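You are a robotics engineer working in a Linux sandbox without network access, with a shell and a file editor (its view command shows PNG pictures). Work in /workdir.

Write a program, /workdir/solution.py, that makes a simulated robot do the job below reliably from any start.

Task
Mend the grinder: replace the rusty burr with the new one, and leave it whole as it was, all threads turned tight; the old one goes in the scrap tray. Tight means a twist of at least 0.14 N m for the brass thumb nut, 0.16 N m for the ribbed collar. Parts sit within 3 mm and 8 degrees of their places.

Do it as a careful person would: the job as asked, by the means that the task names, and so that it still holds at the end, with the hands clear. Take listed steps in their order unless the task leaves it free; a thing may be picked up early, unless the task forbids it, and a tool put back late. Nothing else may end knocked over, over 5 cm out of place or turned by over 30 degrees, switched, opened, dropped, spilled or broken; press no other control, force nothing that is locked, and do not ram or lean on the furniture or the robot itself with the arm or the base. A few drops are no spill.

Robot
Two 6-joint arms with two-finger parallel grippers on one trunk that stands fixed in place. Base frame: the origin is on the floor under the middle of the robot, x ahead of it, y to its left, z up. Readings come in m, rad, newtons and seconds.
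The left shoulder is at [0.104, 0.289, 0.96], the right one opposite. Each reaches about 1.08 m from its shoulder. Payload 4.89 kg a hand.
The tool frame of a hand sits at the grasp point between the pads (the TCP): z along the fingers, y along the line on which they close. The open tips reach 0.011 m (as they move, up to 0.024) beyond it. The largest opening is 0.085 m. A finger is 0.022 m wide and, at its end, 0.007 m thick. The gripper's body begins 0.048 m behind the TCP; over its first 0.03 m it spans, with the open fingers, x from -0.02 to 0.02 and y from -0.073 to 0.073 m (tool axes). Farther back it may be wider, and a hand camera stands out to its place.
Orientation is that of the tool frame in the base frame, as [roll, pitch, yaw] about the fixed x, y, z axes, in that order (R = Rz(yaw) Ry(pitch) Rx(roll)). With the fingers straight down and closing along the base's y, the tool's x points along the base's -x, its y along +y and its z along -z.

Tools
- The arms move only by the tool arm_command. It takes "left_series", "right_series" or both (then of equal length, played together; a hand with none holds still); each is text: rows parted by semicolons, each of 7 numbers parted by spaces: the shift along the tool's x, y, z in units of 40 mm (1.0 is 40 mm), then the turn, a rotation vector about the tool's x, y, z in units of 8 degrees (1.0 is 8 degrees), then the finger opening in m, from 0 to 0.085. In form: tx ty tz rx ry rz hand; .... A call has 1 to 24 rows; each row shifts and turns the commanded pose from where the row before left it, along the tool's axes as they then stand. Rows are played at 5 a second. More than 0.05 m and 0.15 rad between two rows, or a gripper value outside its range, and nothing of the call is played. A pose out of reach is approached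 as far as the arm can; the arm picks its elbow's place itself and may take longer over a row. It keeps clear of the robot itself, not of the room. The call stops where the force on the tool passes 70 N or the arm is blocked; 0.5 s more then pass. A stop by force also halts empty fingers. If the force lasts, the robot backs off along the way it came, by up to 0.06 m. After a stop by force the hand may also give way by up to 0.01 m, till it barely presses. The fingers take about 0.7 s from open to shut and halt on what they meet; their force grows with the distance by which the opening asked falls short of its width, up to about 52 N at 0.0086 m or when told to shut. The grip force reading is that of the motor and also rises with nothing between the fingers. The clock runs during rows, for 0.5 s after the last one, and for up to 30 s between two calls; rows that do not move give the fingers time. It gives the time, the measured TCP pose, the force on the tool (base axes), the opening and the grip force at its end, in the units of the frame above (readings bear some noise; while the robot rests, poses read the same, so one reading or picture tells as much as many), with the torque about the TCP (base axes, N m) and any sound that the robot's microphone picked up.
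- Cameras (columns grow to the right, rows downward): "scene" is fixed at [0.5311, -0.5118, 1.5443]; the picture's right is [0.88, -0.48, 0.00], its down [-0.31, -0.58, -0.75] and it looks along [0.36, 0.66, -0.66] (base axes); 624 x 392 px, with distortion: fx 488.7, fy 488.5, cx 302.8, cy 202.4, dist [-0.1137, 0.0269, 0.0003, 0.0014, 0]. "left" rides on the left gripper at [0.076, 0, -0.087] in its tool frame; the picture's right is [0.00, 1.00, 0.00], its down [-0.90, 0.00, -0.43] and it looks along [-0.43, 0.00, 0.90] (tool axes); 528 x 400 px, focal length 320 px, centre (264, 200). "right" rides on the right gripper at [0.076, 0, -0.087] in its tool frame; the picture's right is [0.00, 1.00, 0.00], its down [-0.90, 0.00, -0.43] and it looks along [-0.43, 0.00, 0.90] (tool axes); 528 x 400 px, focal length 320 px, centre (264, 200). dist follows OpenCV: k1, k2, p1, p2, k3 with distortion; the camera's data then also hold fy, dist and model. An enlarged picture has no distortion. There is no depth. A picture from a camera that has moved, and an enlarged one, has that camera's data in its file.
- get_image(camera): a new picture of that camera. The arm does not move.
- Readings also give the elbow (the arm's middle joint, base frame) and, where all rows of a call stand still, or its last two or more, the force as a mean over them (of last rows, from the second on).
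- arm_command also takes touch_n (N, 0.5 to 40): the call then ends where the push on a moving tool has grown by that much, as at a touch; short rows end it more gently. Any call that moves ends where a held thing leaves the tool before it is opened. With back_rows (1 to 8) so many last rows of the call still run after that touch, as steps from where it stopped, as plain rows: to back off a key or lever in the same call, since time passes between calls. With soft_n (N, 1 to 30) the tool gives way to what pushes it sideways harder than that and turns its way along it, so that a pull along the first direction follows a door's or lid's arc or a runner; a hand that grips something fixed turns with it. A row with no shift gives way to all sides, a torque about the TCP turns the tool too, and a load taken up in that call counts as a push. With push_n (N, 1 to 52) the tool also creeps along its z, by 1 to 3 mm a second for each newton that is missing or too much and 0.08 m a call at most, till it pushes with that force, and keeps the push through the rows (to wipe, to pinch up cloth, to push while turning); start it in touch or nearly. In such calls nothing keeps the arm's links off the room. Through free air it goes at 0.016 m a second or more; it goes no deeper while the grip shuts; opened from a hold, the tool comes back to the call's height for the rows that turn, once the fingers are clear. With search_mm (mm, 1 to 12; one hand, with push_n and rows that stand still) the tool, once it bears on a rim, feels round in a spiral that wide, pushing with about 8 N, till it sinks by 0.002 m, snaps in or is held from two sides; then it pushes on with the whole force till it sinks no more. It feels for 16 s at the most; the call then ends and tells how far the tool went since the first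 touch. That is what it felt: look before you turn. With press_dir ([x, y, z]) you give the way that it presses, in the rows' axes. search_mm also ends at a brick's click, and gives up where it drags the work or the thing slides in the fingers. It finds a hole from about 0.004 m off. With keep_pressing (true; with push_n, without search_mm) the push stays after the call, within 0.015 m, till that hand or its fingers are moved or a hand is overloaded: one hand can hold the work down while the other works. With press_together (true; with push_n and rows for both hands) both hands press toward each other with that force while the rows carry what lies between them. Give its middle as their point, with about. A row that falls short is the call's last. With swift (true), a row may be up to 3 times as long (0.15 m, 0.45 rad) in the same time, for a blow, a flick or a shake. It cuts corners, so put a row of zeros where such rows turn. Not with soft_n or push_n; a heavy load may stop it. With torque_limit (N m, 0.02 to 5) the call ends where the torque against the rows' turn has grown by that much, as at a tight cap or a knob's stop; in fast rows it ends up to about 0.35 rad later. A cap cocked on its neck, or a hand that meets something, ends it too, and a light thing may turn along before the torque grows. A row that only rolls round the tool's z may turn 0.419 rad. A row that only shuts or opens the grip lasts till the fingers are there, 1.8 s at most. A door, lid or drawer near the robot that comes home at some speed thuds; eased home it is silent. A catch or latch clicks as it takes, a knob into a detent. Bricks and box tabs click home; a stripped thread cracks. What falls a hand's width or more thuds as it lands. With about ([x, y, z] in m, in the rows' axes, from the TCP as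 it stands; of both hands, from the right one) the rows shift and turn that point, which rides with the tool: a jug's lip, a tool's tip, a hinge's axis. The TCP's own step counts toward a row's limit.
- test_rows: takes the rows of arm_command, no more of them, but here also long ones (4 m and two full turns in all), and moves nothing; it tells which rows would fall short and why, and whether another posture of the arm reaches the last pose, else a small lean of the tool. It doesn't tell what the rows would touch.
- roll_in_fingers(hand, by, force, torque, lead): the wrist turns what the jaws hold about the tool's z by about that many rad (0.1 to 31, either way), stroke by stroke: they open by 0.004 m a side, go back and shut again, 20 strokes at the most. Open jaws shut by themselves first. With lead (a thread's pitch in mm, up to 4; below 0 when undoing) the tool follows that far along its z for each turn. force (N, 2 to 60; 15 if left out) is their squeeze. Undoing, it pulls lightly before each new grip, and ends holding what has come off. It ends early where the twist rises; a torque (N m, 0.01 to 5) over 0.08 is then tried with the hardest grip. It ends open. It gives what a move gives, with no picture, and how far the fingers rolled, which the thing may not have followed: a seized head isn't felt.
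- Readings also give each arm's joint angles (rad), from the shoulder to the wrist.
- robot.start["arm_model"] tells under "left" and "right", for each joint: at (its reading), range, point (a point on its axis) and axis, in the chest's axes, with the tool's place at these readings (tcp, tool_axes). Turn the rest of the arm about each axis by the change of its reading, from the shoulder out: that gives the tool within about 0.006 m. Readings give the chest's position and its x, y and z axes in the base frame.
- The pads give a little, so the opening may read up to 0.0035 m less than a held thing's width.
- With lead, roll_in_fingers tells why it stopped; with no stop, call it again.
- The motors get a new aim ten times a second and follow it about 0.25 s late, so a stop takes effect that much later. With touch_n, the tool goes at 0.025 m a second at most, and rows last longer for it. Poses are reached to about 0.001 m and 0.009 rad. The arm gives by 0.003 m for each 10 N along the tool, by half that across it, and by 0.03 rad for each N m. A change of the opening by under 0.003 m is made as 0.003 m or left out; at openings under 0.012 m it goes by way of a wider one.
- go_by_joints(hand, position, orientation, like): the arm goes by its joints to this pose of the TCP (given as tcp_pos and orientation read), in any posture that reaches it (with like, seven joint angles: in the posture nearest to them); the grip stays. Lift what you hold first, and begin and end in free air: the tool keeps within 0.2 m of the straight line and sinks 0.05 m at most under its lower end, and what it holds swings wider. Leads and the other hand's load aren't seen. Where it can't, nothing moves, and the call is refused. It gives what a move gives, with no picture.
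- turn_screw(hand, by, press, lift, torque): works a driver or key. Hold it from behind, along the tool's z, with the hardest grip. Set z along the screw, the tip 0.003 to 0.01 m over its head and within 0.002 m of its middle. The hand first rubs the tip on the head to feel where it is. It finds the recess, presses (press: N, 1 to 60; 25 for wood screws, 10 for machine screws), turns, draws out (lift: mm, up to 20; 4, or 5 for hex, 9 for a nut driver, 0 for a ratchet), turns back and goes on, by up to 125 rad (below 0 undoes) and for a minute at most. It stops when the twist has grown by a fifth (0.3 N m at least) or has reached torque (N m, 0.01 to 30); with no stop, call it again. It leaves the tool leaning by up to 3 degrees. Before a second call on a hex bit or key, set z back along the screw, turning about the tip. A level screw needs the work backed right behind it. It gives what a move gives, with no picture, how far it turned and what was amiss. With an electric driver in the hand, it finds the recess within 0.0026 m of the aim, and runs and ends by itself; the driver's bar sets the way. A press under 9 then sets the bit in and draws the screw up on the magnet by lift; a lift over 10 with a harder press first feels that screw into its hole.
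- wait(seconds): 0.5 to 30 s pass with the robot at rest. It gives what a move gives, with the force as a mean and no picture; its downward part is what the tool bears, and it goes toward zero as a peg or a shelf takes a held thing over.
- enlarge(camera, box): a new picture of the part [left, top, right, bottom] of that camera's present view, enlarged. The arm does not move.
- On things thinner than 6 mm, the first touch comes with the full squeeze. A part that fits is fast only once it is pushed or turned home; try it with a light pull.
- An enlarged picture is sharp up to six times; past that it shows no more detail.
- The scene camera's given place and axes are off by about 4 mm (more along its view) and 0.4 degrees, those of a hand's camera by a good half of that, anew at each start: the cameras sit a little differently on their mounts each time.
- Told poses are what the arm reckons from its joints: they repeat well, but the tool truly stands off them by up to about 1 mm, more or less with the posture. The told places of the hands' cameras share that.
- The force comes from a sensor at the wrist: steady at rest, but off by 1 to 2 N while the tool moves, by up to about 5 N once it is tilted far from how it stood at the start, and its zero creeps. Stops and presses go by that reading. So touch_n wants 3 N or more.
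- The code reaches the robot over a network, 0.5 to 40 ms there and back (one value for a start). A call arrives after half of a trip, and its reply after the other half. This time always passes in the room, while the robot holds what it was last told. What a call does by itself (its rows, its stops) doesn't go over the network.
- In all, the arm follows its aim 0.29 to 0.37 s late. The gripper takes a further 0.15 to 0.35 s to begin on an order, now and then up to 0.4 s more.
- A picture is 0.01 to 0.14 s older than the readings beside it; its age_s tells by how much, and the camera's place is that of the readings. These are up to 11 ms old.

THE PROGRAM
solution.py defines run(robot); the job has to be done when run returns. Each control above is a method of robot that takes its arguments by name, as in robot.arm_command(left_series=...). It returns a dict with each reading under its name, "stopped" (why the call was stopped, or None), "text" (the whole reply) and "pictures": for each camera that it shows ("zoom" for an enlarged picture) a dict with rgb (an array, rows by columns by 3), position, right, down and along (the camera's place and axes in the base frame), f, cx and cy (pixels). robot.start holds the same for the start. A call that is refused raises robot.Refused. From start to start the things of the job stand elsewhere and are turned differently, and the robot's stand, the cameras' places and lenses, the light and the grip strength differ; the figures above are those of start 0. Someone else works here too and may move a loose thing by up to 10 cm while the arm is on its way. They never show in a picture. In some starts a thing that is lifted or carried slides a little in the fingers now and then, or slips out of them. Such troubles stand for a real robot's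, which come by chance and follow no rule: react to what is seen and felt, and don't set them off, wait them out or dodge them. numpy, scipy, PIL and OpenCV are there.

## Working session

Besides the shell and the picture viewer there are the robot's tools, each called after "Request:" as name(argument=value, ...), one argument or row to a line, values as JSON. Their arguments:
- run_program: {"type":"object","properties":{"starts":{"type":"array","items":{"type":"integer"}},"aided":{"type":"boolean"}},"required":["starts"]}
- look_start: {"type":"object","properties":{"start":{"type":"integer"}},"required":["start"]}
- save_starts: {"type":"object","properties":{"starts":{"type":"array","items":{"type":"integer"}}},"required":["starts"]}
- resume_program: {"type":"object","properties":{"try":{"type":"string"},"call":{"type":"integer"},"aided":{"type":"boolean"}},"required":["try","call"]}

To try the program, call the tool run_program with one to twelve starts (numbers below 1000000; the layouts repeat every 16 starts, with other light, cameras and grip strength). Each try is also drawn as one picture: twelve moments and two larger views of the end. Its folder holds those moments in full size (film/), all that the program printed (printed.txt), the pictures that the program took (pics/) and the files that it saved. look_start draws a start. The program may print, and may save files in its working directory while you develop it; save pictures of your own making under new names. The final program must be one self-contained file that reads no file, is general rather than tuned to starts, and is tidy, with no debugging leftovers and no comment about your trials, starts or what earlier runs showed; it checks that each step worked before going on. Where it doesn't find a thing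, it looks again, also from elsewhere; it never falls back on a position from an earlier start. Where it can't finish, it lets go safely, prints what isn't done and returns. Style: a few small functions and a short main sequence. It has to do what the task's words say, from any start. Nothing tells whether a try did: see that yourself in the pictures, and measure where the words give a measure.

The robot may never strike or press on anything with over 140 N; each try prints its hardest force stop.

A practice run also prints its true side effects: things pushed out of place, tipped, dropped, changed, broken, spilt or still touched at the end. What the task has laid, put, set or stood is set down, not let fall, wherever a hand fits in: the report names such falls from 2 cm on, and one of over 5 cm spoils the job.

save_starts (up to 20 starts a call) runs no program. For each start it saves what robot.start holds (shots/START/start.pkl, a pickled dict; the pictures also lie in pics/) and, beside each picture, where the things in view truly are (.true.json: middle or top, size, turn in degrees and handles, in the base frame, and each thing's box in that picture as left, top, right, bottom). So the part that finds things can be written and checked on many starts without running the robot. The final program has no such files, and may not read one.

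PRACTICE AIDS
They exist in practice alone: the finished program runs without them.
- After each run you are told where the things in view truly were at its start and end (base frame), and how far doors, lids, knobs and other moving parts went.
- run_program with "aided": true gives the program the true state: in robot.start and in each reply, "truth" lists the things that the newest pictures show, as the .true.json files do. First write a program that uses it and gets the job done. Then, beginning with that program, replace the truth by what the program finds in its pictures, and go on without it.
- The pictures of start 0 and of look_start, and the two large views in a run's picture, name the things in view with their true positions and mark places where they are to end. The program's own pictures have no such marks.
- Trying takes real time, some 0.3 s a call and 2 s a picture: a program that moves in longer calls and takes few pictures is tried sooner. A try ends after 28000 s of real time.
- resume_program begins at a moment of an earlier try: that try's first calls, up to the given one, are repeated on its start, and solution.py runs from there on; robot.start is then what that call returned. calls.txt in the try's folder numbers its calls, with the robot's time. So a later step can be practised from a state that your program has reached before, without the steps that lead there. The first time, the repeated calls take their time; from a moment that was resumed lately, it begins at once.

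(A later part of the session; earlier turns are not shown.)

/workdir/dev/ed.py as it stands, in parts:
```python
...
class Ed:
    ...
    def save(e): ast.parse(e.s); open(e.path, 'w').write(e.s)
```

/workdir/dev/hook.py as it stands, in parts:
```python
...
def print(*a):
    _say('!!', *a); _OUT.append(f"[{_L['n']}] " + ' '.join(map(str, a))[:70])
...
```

View /workdir/dev/o.png

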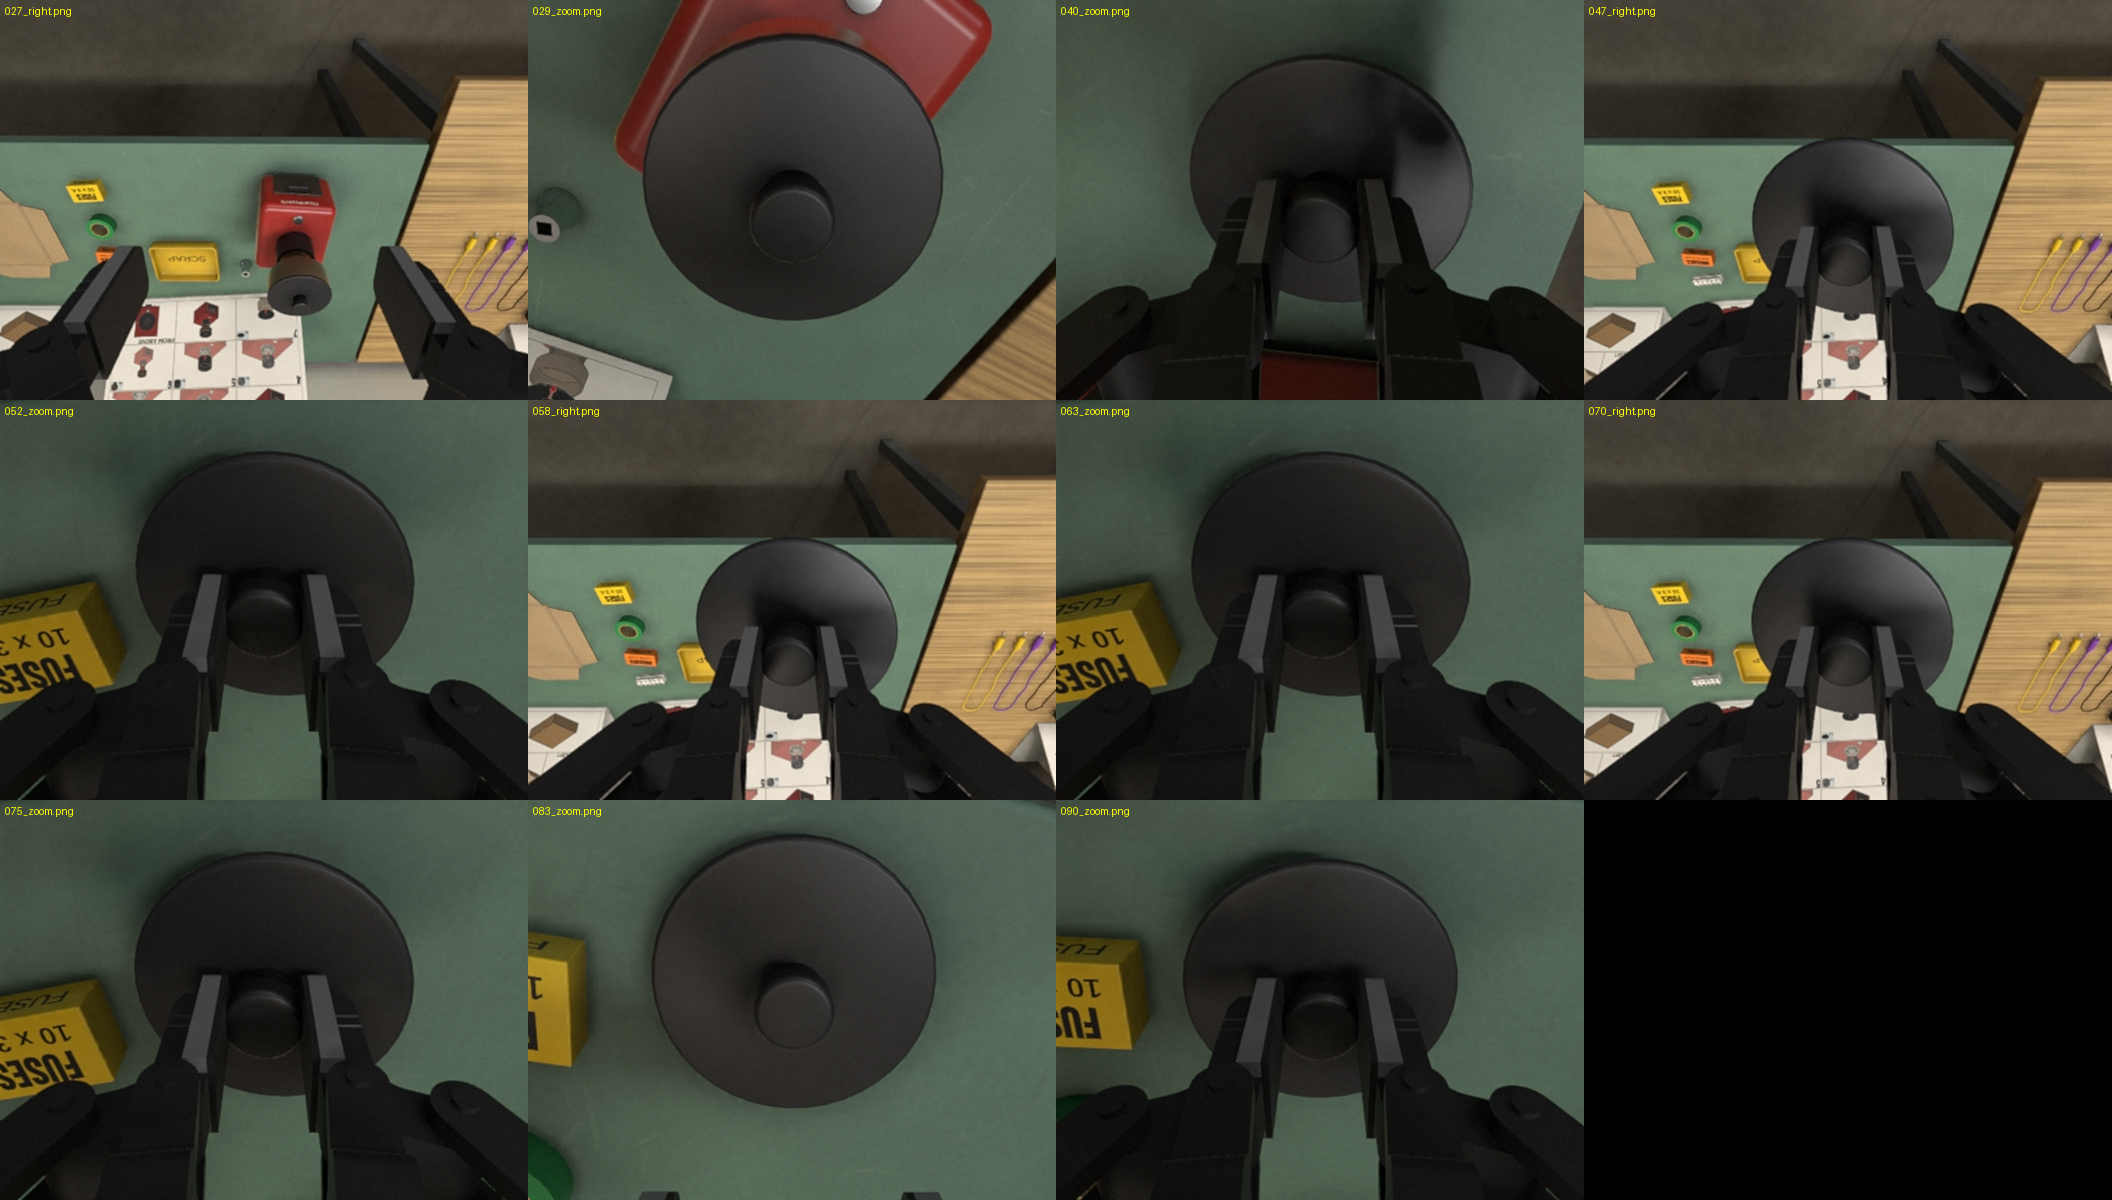

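```bash
cd /workdir; cat dev/ends.py; python3 dev/ends.py '049_*' 10
```

```text
"""the close view after the collar is screwed on (burr, nut and ring still show), for each try"""
import sys, glob, numpy as np, cv2
from PIL import Image
ims = []
for run in sorted(glob.glob(f'runs/{sys.argv[1]}')):
    f = sorted(glob.glob(run + '/pics/*_zoom.png'), key=lambda x: int(x.split('/')[-1].split('_')[0]))
    rgb = np.array(Image.open(f[-int(sys.argv[2])]).convert('RGB'))[:, 64:-64]
    rgb = cv2.resize(np.uint8(255 * (rgb / 255) ** 0.7), (330, 330), interpolation=cv2.INTER_AREA); cv2.putText(rgb, run.split('start')[1], (5, 20), 0, 0.7, (255, 255, 0), 2); ims.append(rgb)
while len(ims) % 4: ims.append(0 * ims[0])
Image.fromarray(np.vstack([np.hstack(ims[k:k + 4]) for k in range(0, len(ims), 4)])).save('dev/o.png')
```

View /workdir/dev/o.png

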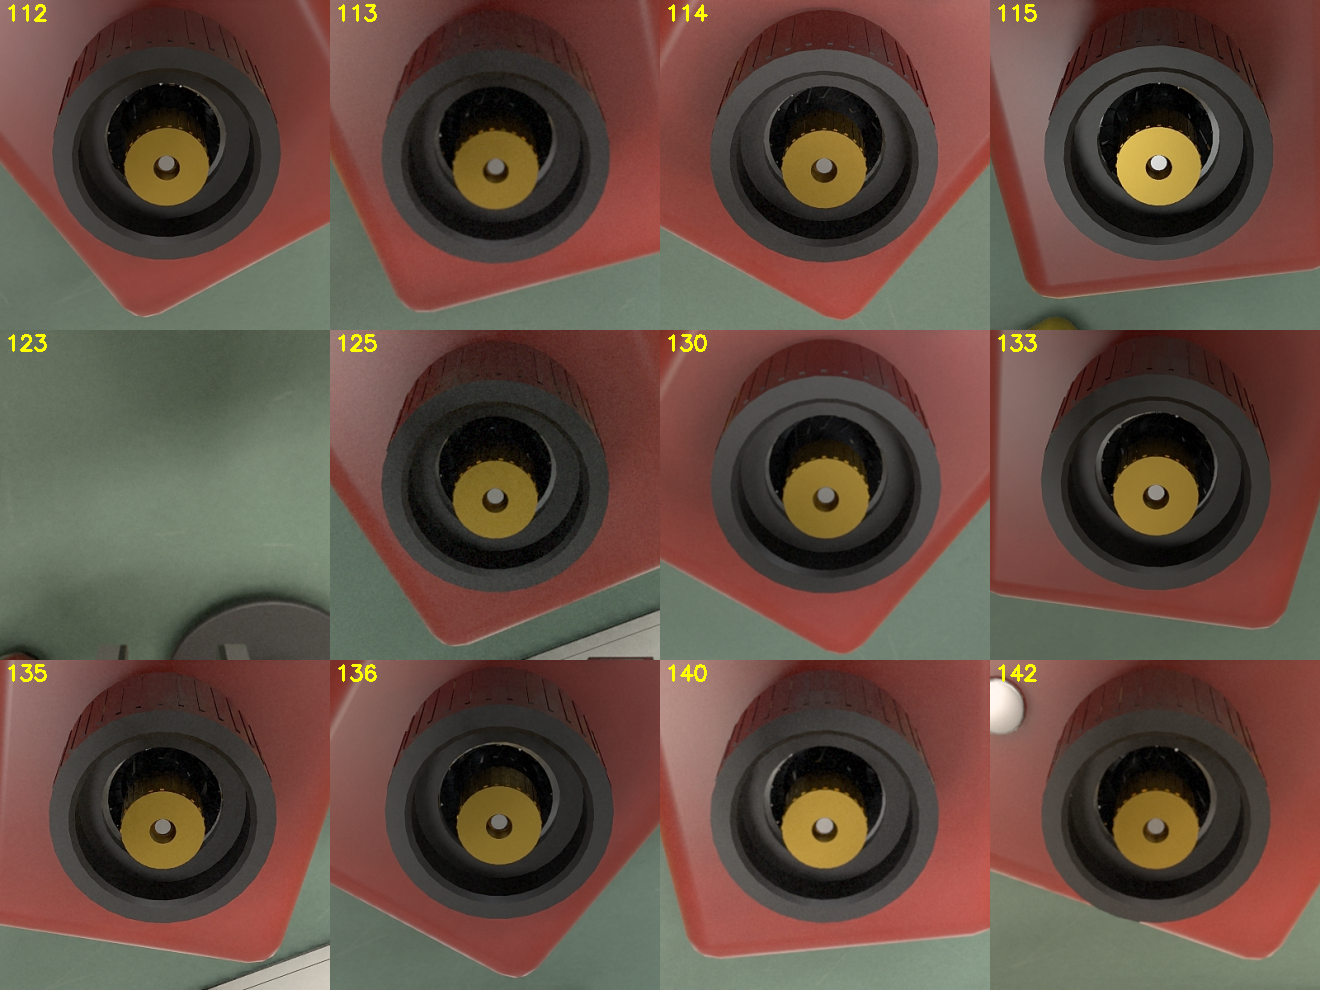

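```bash
cd /workdir; python3 - <<'E'
from PIL import Image, ImageDraw
import glob
def sheet(fs,out,cols=6,W=352,H=267):
    o=Image.new('RGB',(W*cols,H*((len(fs)+cols-1)//cols)))
    for i,f in enumerate(fs):
        im=Image.open(f).convert('RGB').resize((W,H)).point(lambda v:int(255*(v/255)**0.7)); ImageDraw.Draw(im).text((5,5),f.split('/')[1][4:]+' '+f.split('/')[-1],fill='yellow'); o.paste(im,(i%cols*W,i//cols*H))
    o.save(out)
key=lambda x:int(x.split('/')[-1].split('_')[0])
a=sorted(glob.glob('runs/049_start123/pics/*_zoom.png'),key=key)[-18:-12]
b=sorted(glob.glob('runs/049_start136/pics/*_zoom.png'),key=key)
print(len(b))
sheet(a+b[-32:-8],'dev/o.png')
E
cat runs/049_start136/printed.txt; grep -n roll runs/049_start136/calls.txt;  grep -n roll runs/049_start135/calls.txt
```

```text
64
the ring burr slipped out of the fingers
The grinder is mended.
70:70 163.1 s roll_in_fingers
71:71 198.1 s roll_in_fingers
152:152 386.1 s roll_in_fingers
153:153 454.2 s roll_in_fingers
154:154 520.0 s roll_in_fingers
226:226 684.9 s roll_in_fingers
227:227 750.4 s roll_in_fingers
228:228 787.0 s roll_in_fingers
273:273 931.8 s roll_in_fingers
274:274 958.4 s roll_in_fingers
70:70 166.6 s roll_in_fingers
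71:71 201.8 s roll_in_fingers
114:114 341.1 s roll_in_fingers
115:115 409.2 s roll_in_fingers
116:116 474.9 s roll_in_fingers
188:188 644.2 s roll_in_fingers
189:189 709.6 s roll_in_fingers
190:190 745.8 s roll_in_fingers
234:234 881.0 s roll_in_fingers
235:235 904.5 s roll_in_fingers
```

View /workdir/dev/o.png

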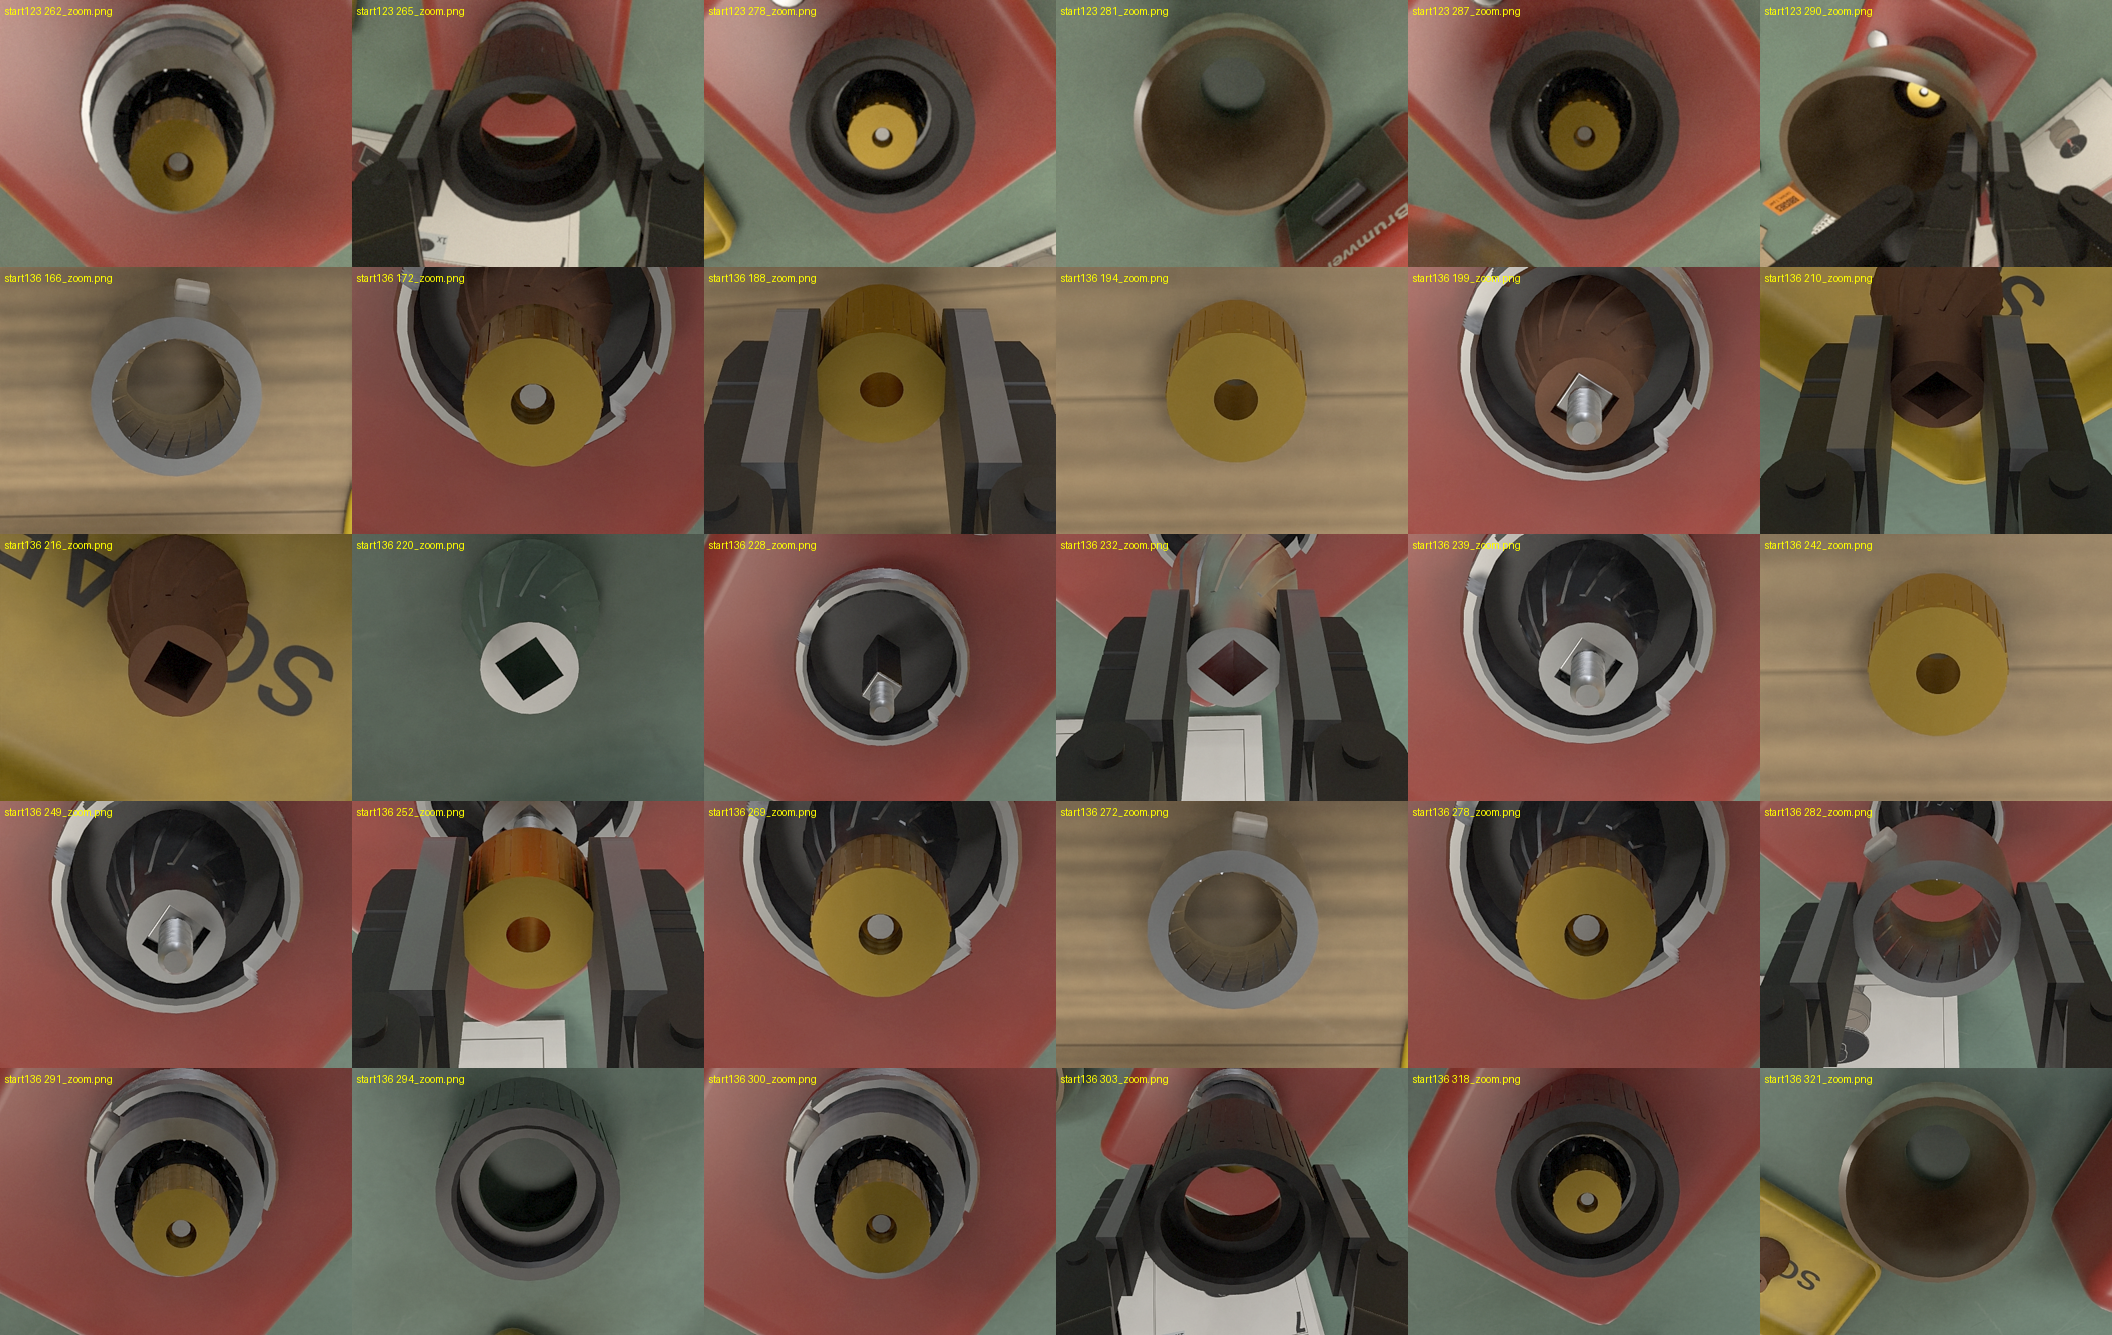

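Request:
run_program(
  starts=[20004,20006,20009,20010,20015,31252,47318,58937,73210,91231,123461,777773],
)

```text
start 20004: the program ran to its end; ended at 982 s after 290 calls; force stops 0; side effects: none; picture: runs/050_start20004/film.png
truly, at the start (base frame, m): coffee grinder middle [0.876, 0.076, 0.808], turned -107.0 degrees; new burr middle [0.721, -0.055, 0.755], turned -44.0 degrees; bean hopper middle [0.881, 0.075, 0.899], turned -107.0 degrees; hopper lid middle [0.881, 0.075, 0.941], turned -107.0 degrees; ribbed collar middle [0.881, 0.075, 0.857], turned -107.0 degrees; scrap top [0.841, -0.179, 0.744], turned -156.0 degrees
truly, at the end (base frame, m): coffee grinder middle [0.876, 0.076, 0.808], turned -107.0 degrees; bean hopper middle [0.88, 0.075, 0.899], turned -106.0 degrees; hopper lid middle [0.88, 0.074, 0.941], turned -108.0 degrees; ribbed collar middle [0.881, 0.075, 0.858], turned -106.0 degrees; rusty burr middle [0.839, -0.177, 0.759], turned -111.0 degrees; scrap top [0.841, -0.179, 0.744], turned -156.0 degrees
truly, parts that move: spares box lid flap turns from 90 (shut) to 0 (open) degrees: 0 at the start, 0 to 0 on the way, 0 at the end; spares box lid turns from 90 (shut) to 0 (open) degrees: 0 at the start, 0 to 0 on the way, 0 at the end; spares box right lid wing turns from 90 (shut) to 0 (open) degrees: 0 at the start, 0 to 0 on the way, 0 at the end
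The grinder is mended.

start 20006: the program ran to its end; ended at 964 s after 309 calls; force stops 0; side effects: none; picture: runs/050_start20006/film.png
truly, at the start (base frame, m): coffee grinder middle [0.725, 0.241, 0.808], turned -137.0 degrees; new burr middle [0.581, 0.048, 0.755], turned 144.0 degrees; bean hopper middle [0.728, 0.238, 0.899], turned -137.0 degrees; hopper lid middle [0.728, 0.238, 0.941], turned -137.0 degrees; ribbed collar middle [0.728, 0.238, 0.857], turned -137.0 degrees; scrap top [0.79, 0.0, 0.744], turned -90.0 degrees; yellow carton middle [0.615, -0.145, 0.749], turned -86.0 degrees; green tape roll middle [0.697, -0.145, 0.749], turned -90.0 degrees; orange carton middle [0.775, -0.145, 0.749], turned -96.0 degrees; scrap tray middle [0.79, 0.0, 0.751], turned -90.0 degrees; spares box lid flap middle [0.73, -0.265, 0.741], turned to 0.0 degrees (shut 90.0, open 0.0)
truly, at the end (base frame, m): coffee grinder middle [0.725, 0.241, 0.808], turned -137.0 degrees; bean hopper middle [0.728, 0.238, 0.899], turned -138.0 degrees; hopper lid middle [0.727, 0.238, 0.941], turned -137.0 degrees; ribbed collar middle [0.728, 0.238, 0.858], turned -136.0 degrees; rusty burr middle [0.788, 0.0, 0.759], turned -135.0 degrees; scrap top [0.79, 0.0, 0.744], turned -90.0 degrees
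truly, parts that move: spares box lid flap turns from 90 (shut) to 0 (open) degrees: 0 at the start, 0 to 0 on the way, 0 at the end; spares box left lid wing turns from 90 (shut) to 0 (open) degrees: 0 at the start, 0 to 0 on the way, 0 at the end; spares box lid turns from 90 (shut) to 0 (open) degrees: 0 at the start, 0 to 0 on the way, 0 at the end; spares box right lid wing turns from 90 (shut) to 0 (open) degrees: 0 at the start, 0 to 0 on the way, 0 at the end
the fingers did not close on the thumb nut
The grinder is mended.

start 20009: the program ran to its end; ended at 960 s after 289 calls; force stops 0; side effects: none; picture: runs/050_start20009/film.png
truly, at the start (base frame, m): coffee grinder middle [0.845, 0.178, 0.808], turned -63.0 degrees; new burr middle [0.821, -0.022, 0.755], turned -157.0 degrees; bean hopper middle [0.85, 0.18, 0.899], turned -63.0 degrees; hopper lid middle [0.85, 0.18, 0.941], turned -63.0 degrees; ribbed collar middle [0.85, 0.18, 0.857], turned -63.0 degrees; scrap top [0.969, -0.035, 0.744], turned 28.0 degrees
truly, at the end (base frame, m): coffee grinder middle [0.845, 0.178, 0.808], turned -63.0 degrees; bean hopper middle [0.85, 0.181, 0.899], turned -62.0 degrees; hopper lid middle [0.851, 0.18, 0.941], turned -64.0 degrees; ribbed collar middle [0.85, 0.18, 0.858], turned -61.0 degrees; rusty burr middle [0.968, -0.033, 0.759], turned -62.0 degrees; scrap top [0.969, -0.035, 0.744], turned 28.0 degrees
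truly, parts that move: spares box lid flap turns from 90 (shut) to 0 (open) degrees: 0 at the start, 0 to 0 on the way, 0 at the end; spares box left lid wing turns from 90 (shut) to 0 (open) degrees: 0 at the start, 0 to 0 on the way, 0 at the end; spares box lid turns from 90 (shut) to 0 (open) degrees: 0 at the start, 0 to 0 on the way, 0 at the end; spares box right lid wing turns from 90 (shut) to 0 (open) degrees: 0 at the start, 0 to 0 on the way, 0 at the end
The grinder is mended.

start 20010: the program ran to its end; ended at 993 s after 318 calls; force stops 0; side effects: none; picture: runs/050_start20010/film.png
truly, at the start (base frame, m): coffee grinder middle [0.707, 0.072, 0.808], turned -38.0 degrees; new burr middle [0.887, -0.046, 0.755], turned -64.0 degrees; bean hopper middle [0.71, 0.076, 0.899], turned -38.0 degrees; hopper lid middle [0.71, 0.076, 0.941], turned -38.0 degrees; ribbed collar middle [0.71, 0.076, 0.857], turned -38.0 degrees; scrap top [0.84, -0.15, 0.744], turned -90.0 degrees; yellow carton middle [0.665, -0.295, 0.749], turned -86.0 degrees
truly, at the end (base frame, m): coffee grinder middle [0.707, 0.072, 0.808], turned -38.0 degrees; bean hopper middle [0.709, 0.077, 0.899], turned -40.0 degrees; hopper lid middle [0.709, 0.077, 0.941], turned -36.0 degrees; ribbed collar middle [0.71, 0.076, 0.858], turned -37.0 degrees; rusty burr middle [0.839, -0.151, 0.759], turned -44.0 degrees; scrap top [0.84, -0.15, 0.744], turned -90.0 degrees
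truly, parts that move: spares box lid flap turns from 90 (shut) to 0 (open) degrees: 0 at the start, 0 to 0 on the way, 0 at the end; spares box left lid wing turns from 90 (shut) to 0 (open) degrees: 0 at the start, 0 to 0 on the way, 0 at the end; spares box lid turns from 90 (shut) to 0 (open) degrees: 0 at the start, 0 to 0 on the way, 0 at the end; spares box right lid wing turns from 90 (shut) to 0 (open) degrees: 0 at the start, 0 to 0 on the way, 0 at the end
the ring burr slipped out of the fingers
the fingers did not close on the ring burr
The grinder is mended.

start 20015: the program ran to its end; ended at 962 s after 287 calls; force stops 0; side effects: none; picture: runs/050_start20015/film.png
truly, at the start (base frame, m): coffee grinder middle [0.852, 0.154, 0.808], turned -158.0 degrees; new burr middle [0.736, 0.096, 0.755], turned -40.0 degrees; bean hopper middle [0.854, 0.15, 0.899], turned -158.0 degrees; hopper lid middle [0.854, 0.15, 0.941], turned -158.0 degrees; ribbed collar middle [0.854, 0.15, 0.857], turned -158.0 degrees; scrap top [0.818, -0.05, 0.744], turned 75.0 degrees
truly, at the end (base frame, m): coffee grinder middle [0.852, 0.155, 0.808], turned -158.0 degrees; bean hopper middle [0.853, 0.151, 0.899], turned -159.0 degrees; hopper lid middle [0.852, 0.151, 0.941], turned -158.0 degrees; ribbed collar middle [0.854, 0.15, 0.858], turned -156.0 degrees; rusty burr middle [0.816, -0.049, 0.759], turned -150.0 degrees; scrap top [0.818, -0.05, 0.744], turned 75.0 degrees
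truly, parts that move: spares box lid flap turns from 90 (shut) to 0 (open) degrees: 0 at the start, 0 to 0 on the way, 0 at the end; spares box left lid wing turns from 90 (shut) to 0 (open) degrees: 0 at the start, 0 to 0 on the way, 0 at the end; spares box lid turns from 90 (shut) to 0 (open) degrees: 0 at the start, 0 to 0 on the way, 0 at the end
The grinder is mended.

start 31252: the program ran to its end; ended at 949 s after 288 calls; force stops 0; side effects: none; picture: runs/050_start31252/film.png
truly, at the start (base frame, m): coffee grinder middle [0.876, 0.076, 0.808], turned -107.0 degrees; new burr middle [0.721, -0.055, 0.755], turned -44.0 degrees; bean hopper middle [0.881, 0.075, 0.899], turned -107.0 degrees; hopper lid middle [0.881, 0.075, 0.941], turned -107.0 degrees; ribbed collar middle [0.881, 0.075, 0.857], turned -107.0 degrees; scrap top [0.841, -0.179, 0.744], turned -156.0 degrees
truly, at the end (base frame, m): coffee grinder middle [0.876, 0.076, 0.808], turned -107.0 degrees; bean hopper middle [0.881, 0.075, 0.899], turned -105.0 degrees; hopper lid middle [0.88, 0.074, 0.941], turned -107.0 degrees; ribbed collar middle [0.881, 0.075, 0.858], turned -106.0 degrees; rusty burr middle [0.84, -0.178, 0.759], turned -111.0 degrees; scrap top [0.841, -0.179, 0.744], turned -156.0 degrees
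truly, parts that move: spares box lid flap turns from 90 (shut) to 0 (open) degrees: 0 at the start, 0 to 0 on the way, 0 at the end; spares box left lid wing turns from 90 (shut) to 0 (open) degrees: 0 at the start, 0 to 0 on the way, 0 at the end; spares box lid turns from 90 (shut) to 0 (open) degrees: 0 at the start, 0 to 0 on the way, 0 at the end; spares box right lid wing turns from 90 (shut) to 0 (open) degrees: 0 at the start, 0 to 0 on the way, 0 at the end
The grinder is mended.

start 47318: the program ran to its end; ended at 981 s after 307 calls; force stops 0; side effects: none; picture: runs/050_start47318/film.png
truly, at the start (base frame, m): coffee grinder middle [0.725, 0.242, 0.808], turned -137.0 degrees; new burr middle [0.581, 0.049, 0.755], turned 144.0 degrees; bean hopper middle [0.728, 0.238, 0.899], turned -137.0 degrees; hopper lid middle [0.728, 0.238, 0.941], turned -137.0 degrees; ribbed collar middle [0.728, 0.238, 0.857], turned -137.0 degrees; scrap top [0.79, 0.0, 0.744], turned -90.0 degrees; yellow carton middle [0.615, -0.145, 0.749], turned -86.0 degrees
truly, at the end (base frame, m): coffee grinder middle [0.725, 0.242, 0.808], turned -137.0 degrees; bean hopper middle [0.727, 0.238, 0.899], turned -140.0 degrees; hopper lid middle [0.727, 0.238, 0.941], turned -137.0 degrees; ribbed collar middle [0.728, 0.238, 0.858], turned -136.0 degrees; rusty burr middle [0.788, 0.001, 0.759], turned -135.0 degrees; scrap top [0.79, 0.0, 0.744], turned -90.0 degrees
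truly, parts that move: spares box lid flap turns from 90 (shut) to 0 (open) degrees: 0 at the start, 0 to 0 on the way, 0 at the end; spares box left lid wing turns from 90 (shut) to 0 (open) degrees: 0 at the start, 0 to 0 on the way, 0 at the end; spares box lid turns from 90 (shut) to 0 (open) degrees: 0 at the start, 0 to 0 on the way, 0 at the end; spares box right lid wing turns from 90 (shut) to 0 (open) degrees: 0 at the start, 0 to 0 on the way, 0 at the end
the fingers did not close on the hopper
The grinder is mended.

start 58937: the program ran to its end; ended at 1099 s after 334 calls; force stops 0; side effects: none; picture: runs/050_start58937/film.png
truly, at the start (base frame, m): coffee grinder middle [0.845, 0.178, 0.808], turned -63.0 degrees; new burr middle [0.821, -0.022, 0.755], turned -157.0 degrees; bean hopper middle [0.85, 0.18, 0.899], turned -63.0 degrees; hopper lid middle [0.85, 0.18, 0.941], turned -63.0 degrees; ribbed collar middle [0.85, 0.18, 0.857], turned -63.0 degrees; scrap top [0.969, -0.035, 0.744], turned 28.0 degrees; yellow carton middle [0.815, -0.195, 0.749], turned -86.0 degrees
truly, at the end (base frame, m): coffee grinder middle [0.845, 0.178, 0.808], turned -67.0 degrees; bean hopper middle [0.85, 0.18, 0.899], turned -61.0 degrees; hopper lid middle [0.85, 0.18, 0.941], turned -63.0 degrees; ribbed collar middle [0.85, 0.18, 0.858], turned -66.0 degrees; rusty burr middle [0.967, -0.034, 0.759], turned -61.0 degrees; scrap top [0.969, -0.035, 0.744], turned 28.0 degrees
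truly, parts that move: spares box lid flap turns from 90 (shut) to 0 (open) degrees: 0 at the start, 0 to 0 on the way, 0 at the end; spares box left lid wing turns from 90 (shut) to 0 (open) degrees: 0 at the start, 0 to 0 on the way, 0 at the end; spares box lid turns from 90 (shut) to 0 (open) degrees: 0 at the start, 0 to 0 on the way, 0 at the end; spares box right lid wing turns from 90 (shut) to 0 (open) degrees: 0 at the start, 0 to 0 on the way, 0 at the end
the thumb nut slipped out of the fingers
the fingers did not close on the thumb nut
The grinder is mended.

start 73210: the program ran to its end; ended at 933 s after 288 calls; force stops 0; side effects: none; picture: runs/050_start73210/film.png
truly, at the start (base frame, m): coffee grinder middle [0.707, 0.072, 0.808], turned -38.0 degrees; new burr middle [0.887, -0.046, 0.755], turned -64.0 degrees; bean hopper middle [0.71, 0.076, 0.899], turned -38.0 degrees; hopper lid middle [0.71, 0.076, 0.941], turned -38.0 degrees; ribbed collar middle [0.71, 0.076, 0.857], turned -38.0 degrees; scrap top [0.84, -0.15, 0.744], turned -90.0 degrees; yellow carton middle [0.665, -0.295, 0.749], turned -86.0 degrees
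truly, at the end (base frame, m): coffee grinder middle [0.707, 0.072, 0.808], turned -38.0 degrees; bean hopper middle [0.71, 0.077, 0.899], turned -39.0 degrees; hopper lid middle [0.71, 0.077, 0.941], turned -39.0 degrees; ribbed collar middle [0.71, 0.076, 0.858], turned -36.0 degrees; rusty burr middle [0.837, -0.149, 0.759], turned -88.0 degrees; scrap top [0.84, -0.15, 0.744], turned -90.0 degrees
truly, parts that move: spares box lid flap turns from 90 (shut) to 0 (open) degrees: 0 at the start, 0 to 0 on the way, 0 at the end; spares box left lid wing turns from 90 (shut) to 0 (open) degrees: 0 at the start, 0 to 0 on the way, 0 at the end; spares box lid turns from 90 (shut) to 0 (open) degrees: 0 at the start, 0 to 0 on the way, 0 at the end; spares box right lid wing turns from 90 (shut) to 0 (open) degrees: 0 at the start, 0 to 0 on the way, 0 at the end
The grinder is mended.

start 91231: the program ran to its end; ended at 1075 s after 326 calls; force stops 0; side effects: none; picture: runs/050_start91231/film.png
truly, at the start (base frame, m): coffee grinder middle [0.852, 0.154, 0.808], turned -158.0 degrees; new burr middle [0.736, 0.096, 0.755], turned -40.0 degrees; bean hopper middle [0.854, 0.15, 0.899], turned -158.0 degrees; hopper lid middle [0.854, 0.15, 0.941], turned -158.0 degrees; ribbed collar middle [0.854, 0.15, 0.857], turned -158.0 degrees; scrap top [0.818, -0.05, 0.744], turned 75.0 degrees
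truly, at the end (base frame, m): coffee grinder middle [0.847, 0.154, 0.808], turned -159.0 degrees; bean hopper middle [0.848, 0.15, 0.899], turned -158.0 degrees; hopper lid middle [0.847, 0.149, 0.941], turned -158.0 degrees; ribbed collar middle [0.848, 0.15, 0.858], turned -158.0 degrees; rusty burr middle [0.816, -0.05, 0.759], turned -150.0 degrees; scrap top [0.818, -0.05, 0.744], turned 75.0 degrees
truly, parts that move: spares box lid flap turns from 90 (shut) to 0 (open) degrees: 0 at the start, 0 to 0 on the way, 0 at the end; spares box left lid wing turns from 90 (shut) to 0 (open) degrees: 0 at the start, 0 to 0 on the way, 0 at the end; spares box lid turns from 90 (shut) to 0 (open) degrees: 0 at the start, 0 to 0 on the way, 0 at the end
the ring burr slipped out of the fingers
the rusty burr slipped out of the fingers
the collar is caught
The grinder is mended.

start 123461: the program ran to its end; ended at 944 s after 289 calls; force stops 0; side effects: none; picture: runs/050_start123461/film.png
truly, at the start (base frame, m): coffee grinder middle [0.813, 0.127, 0.808], turned -120.0 degrees; new burr middle [0.894, -0.015, 0.755], turned 9.0 degrees; bean hopper middle [0.817, 0.124, 0.899], turned -120.0 degrees; hopper lid middle [0.817, 0.124, 0.941], turned -120.0 degrees; ribbed collar middle [0.817, 0.124, 0.857], turned -120.0 degrees; scrap top [0.808, -0.121, 0.744], turned 104.0 degrees
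truly, at the end (base frame, m): coffee grinder middle [0.813, 0.127, 0.808], turned -120.0 degrees; bean hopper middle [0.817, 0.124, 0.899], turned -119.0 degrees; hopper lid middle [0.817, 0.124, 0.941], turned -120.0 degrees; ribbed collar middle [0.817, 0.124, 0.858], turned -117.0 degrees; rusty burr middle [0.808, -0.122, 0.759], turned -120.0 degrees; scrap top [0.808, -0.121, 0.744], turned 104.0 degrees
truly, parts that move: spares box lid flap turns from 90 (shut) to 0 (open) degrees: 0 at the start, 0 to 0 on the way, 0 at the end; spares box left lid wing turns from 90 (shut) to 0 (open) degrees: 0 at the start, 0 to 0 on the way, 0 at the end; spares box lid turns from 90 (shut) to 0 (open) degrees: 0 at the start, 0 to 0 on the way, 0 at the end; spares box right lid wing turns from 90 (shut) to 0 (open) degrees: 0 at the start, 0 to 0 on the way, 0 at the end
The grinder is mended.

start 777773: the program ran to its end; ended at 979 s after 309 calls; force stops 0; side effects: none; picture: runs/050_start777773/film.png
truly, at the start (base frame, m): coffee grinder middle [0.851, 0.075, 0.808], turned -87.0 degrees; new burr middle [0.686, -0.175, 0.755], turned 118.0 degrees; bean hopper middle [0.856, 0.076, 0.899], turned -87.0 degrees; hopper lid middle [0.856, 0.076, 0.941], turned -87.0 degrees; ribbed collar middle [0.856, 0.076, 0.857], turned -87.0 degrees; scrap top [0.657, 0.075, 0.744], turned 162.0 degrees; yellow carton middle [0.615, -0.245, 0.749], turned -86.0 degrees; yellow plug middle [0.736, 0.465, 0.746], turned -90.0 degrees; green tape roll middle [0.697, -0.245, 0.749], turned -90.0 degrees; yellow plug middle [0.736, 0.505, 0.746], turned -90.0 degrees; scrap tray middle [0.657, 0.075, 0.751], turned 162.0 degrees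; purple plug middle [0.736, 0.54, 0.746], turned -90.0 degrees
truly, at the end (base frame, m): coffee grinder middle [0.851, 0.076, 0.808], turned -95.0 degrees; bean hopper middle [0.856, 0.077, 0.899], turned -88.0 degrees; hopper lid middle [0.856, 0.077, 0.941], turned -90.0 degrees; ribbed collar middle [0.856, 0.076, 0.858], turned -88.0 degrees; rusty burr middle [0.655, 0.075, 0.759], turned -109.0 degrees; scrap top [0.657, 0.075, 0.744], turned 162.0 degrees
truly, parts that move: spares box lid flap turns from 90 (shut) to 0 (open) degrees: 0 at the start, 0 to 0 on the way, 0 at the end; spares box lid turns from 90 (shut) to 0 (open) degrees: 0 at the start, 0 to 0 on the way, 0 at the end; spares box left lid wing turns from 90 (shut) to 0 (open) degrees: 0 at the start, 0 to 0 on the way, 0 at the end; spares box right lid wing turns from 90 (shut) to 0 (open) degrees: 0 at the start, 0 to 0 on the way, 0 at the end; spares box back wall turns from 90 (shut) to 0 (open) degrees: -0 at the start, -0 to -0 on the way, -0 at the end
the fingers did not close on the lid
The grinder is mended.
```

```bash
cd /workdir; for s in 777773 91231 58937; do echo $s; grep -n "roll\|wait" runs/050_start$s/calls.txt | cut -d: -f2 | tr '\n' ';'; echo; done; cat dev/main.py dev/hook.py > solution.py
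```

```text
777773
70 165.0 s roll_in_fingers;71 199.4 s roll_in_fingers;117 341.0 s roll_in_fingers;118 408.2 s roll_in_fingers;119 472.2 s roll_in_fingers;191 634.4 s roll_in_fingers;192 697.6 s roll_in_fingers;193 733.2 s roll_in_fingers;194 736.7 s wait;237 875.9 s roll_in_fingers;238 879.5 s wait;
91231
70 154.1 s roll_in_fingers;71 206.2 s roll_in_fingers;122 357.7 s roll_in_fingers;123 426.8 s roll_in_fingers;124 492.1 s roll_in_fingers;203 665.9 s roll_in_fingers;204 730.0 s roll_in_fingers;205 766.4 s roll_in_fingers;206 769.9 s wait;272 979.5 s roll_in_fingers;273 1002.4 s roll_in_fingers;274 1005.9 s wait;
58937
71 156.6 s roll_in_fingers;72 209.6 s roll_in_fingers;116 351.8 s roll_in_fingers;117 420.2 s roll_in_fingers;118 485.9 s roll_in_fingers;234 778.8 s roll_in_fingers;235 842.9 s roll_in_fingers;236 879.5 s roll_in_fingers;237 883.0 s wait;281 1022.3 s roll_in_fingers;282 1025.8 s wait;
```

Request:
run_program(
  starts=[777773,91231,58937],
  aided=true,
)

```text
start 777773: the program ran to its end; ended at 963 s after 290 calls; force stops 0; side effects: none; picture: runs/051_start777773/film.png
truly, at the start (base frame, m): coffee grinder middle [0.851, 0.075, 0.808], turned -87.0 degrees; new burr middle [0.686, -0.175, 0.755], turned 118.0 degrees; bean hopper middle [0.856, 0.076, 0.899], turned -87.0 degrees; hopper lid middle [0.856, 0.076, 0.941], turned -87.0 degrees; ribbed collar middle [0.856, 0.076, 0.857], turned -87.0 degrees; scrap top [0.657, 0.075, 0.744], turned 162.0 degrees; yellow carton middle [0.615, -0.245, 0.749], turned -86.0 degrees; yellow plug middle [0.736, 0.465, 0.746], turned -90.0 degrees; green tape roll middle [0.697, -0.245, 0.749], turned -90.0 degrees; yellow plug middle [0.736, 0.505, 0.746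], turned -90.0 degrees; scrap tray middle [0.657, 0.075, 0.751], turned 162.0 degrees; purple plug middle [0.736, 0.54, 0.746], turned -90.0 degrees
truly, at the end (base frame, m): coffee grinder middle [0.851, 0.075, 0.808], turned -87.0 degrees; bean hopper middle [0.857, 0.076, 0.899], turned -87.0 degrees; hopper lid middle [0.856, 0.076, 0.941], turned -87.0 degrees; ribbed collar middle [0.856, 0.076, 0.858], turned -83.0 degrees; rusty burr middle [0.655, 0.075, 0.759], turned -109.0 degrees; scrap top [0.657, 0.075, 0.744], turned 162.0 degrees
truly, parts that move: spares box lid flap turns from 90 (shut) to 0 (open) degrees: 0 at the start, 0 to 0 on the way, 0 at the end; spares box lid turns from 90 (shut) to 0 (open) degrees: 0 at the start, 0 to 0 on the way, 0 at the end; spares box left lid wing turns from 90 (shut) to 0 (open) degrees: 0 at the start, 0 to 0 on the way, 0 at the end; spares box right lid wing turns from 90 (shut) to 0 (open) degrees: 0 at the start, 0 to 0 on the way, 0 at the end; spares box back wall turns from 90 (shut) to 0 (open) degrees: -0 at the start, -0 to -0 on the way, -0 at the end
0 drops 0 slips [288] The grinder is mended.

start 91231: the program ran to its end; ended at 992 s after 306 calls; force stops 0; side effects: none; picture: runs/051_start91231/film.png
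truly, at the start (base frame, m): coffee grinder middle [0.852, 0.154, 0.808], turned -158.0 degrees; new burr middle [0.736, 0.096, 0.755], turned -40.0 degrees; bean hopper middle [0.854, 0.15, 0.899], turned -158.0 degrees; hopper lid middle [0.854, 0.15, 0.941], turned -158.0 degrees; ribbed collar middle [0.854, 0.15, 0.857], turned -158.0 degrees; scrap top [0.818, -0.05, 0.744], turned 75.0 degrees
truly, at the end (base frame, m): coffee grinder middle [0.852, 0.154, 0.808], turned -158.0 degrees; bean hopper middle [0.853, 0.15, 0.899], turned -157.0 degrees; hopper lid middle [0.852, 0.15, 0.941], turned -156.0 degrees; ribbed collar middle [0.854, 0.15, 0.858], turned -157.0 degrees; rusty burr middle [0.815, -0.05, 0.759], turned -150.0 degrees; scrap top [0.818, -0.05, 0.744], turned 75.0 degrees
truly, parts that move: spares box lid flap turns from 90 (shut) to 0 (open) degrees: 0 at the start, 0 to 0 on the way, 0 at the end; spares box left lid wing turns from 90 (shut) to 0 (open) degrees: 0 at the start, 0 to 0 on the way, 0 at the end; spares box lid turns from 90 (shut) to 0 (open) degrees: 0 at the start, 0 to 0 on the way, 0 at the end
0 drops 0 slips [267] the fingers did not close on the lid | [304] The grinder is mended.

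start 58937: the program ran to its end; ended at 992 s after 308 calls; force stops 0; side effects: none; picture: runs/051_start58937/film.png
truly, at the start (base frame, m): coffee grinder middle [0.845, 0.178, 0.808], turned -63.0 degrees; new burr middle [0.821, -0.022, 0.755], turned -157.0 degrees; bean hopper middle [0.85, 0.18, 0.899], turned -63.0 degrees; hopper lid middle [0.85, 0.18, 0.941], turned -63.0 degrees; ribbed collar middle [0.85, 0.18, 0.857], turned -63.0 degrees; scrap top [0.969, -0.035, 0.744], turned 28.0 degrees; yellow carton middle [0.815, -0.195, 0.749], turned -86.0 degrees
truly, at the end (base frame, m): coffee grinder middle [0.845, 0.179, 0.808], turned -71.0 degrees; bean hopper middle [0.85, 0.18, 0.899], turned -62.0 degrees; hopper lid middle [0.85, 0.18, 0.941], turned -64.0 degrees; ribbed collar middle [0.85, 0.18, 0.858], turned -70.0 degrees; rusty burr middle [0.966, -0.035, 0.759], turned -62.0 degrees; scrap top [0.969, -0.035, 0.744], turned 28.0 degrees
truly, parts that move: spares box lid flap turns from 90 (shut) to 0 (open) degrees: 0 at the start, 0 to 0 on the way, 0 at the end; spares box left lid wing turns from 90 (shut) to 0 (open) degrees: 0 at the start, 0 to 0 on the way, 0 at the end; spares box lid turns from 90 (shut) to 0 (open) degrees: 0 at the start, 0 to 0 on the way, 0 at the end; spares box right lid wing turns from 90 (shut) to 0 (open) degrees: 0 at the start, 0 to 0 on the way, 0 at the end
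0 drops 0 slips [226] the fingers did not close on the collar | [306] The grinder is mended.
```

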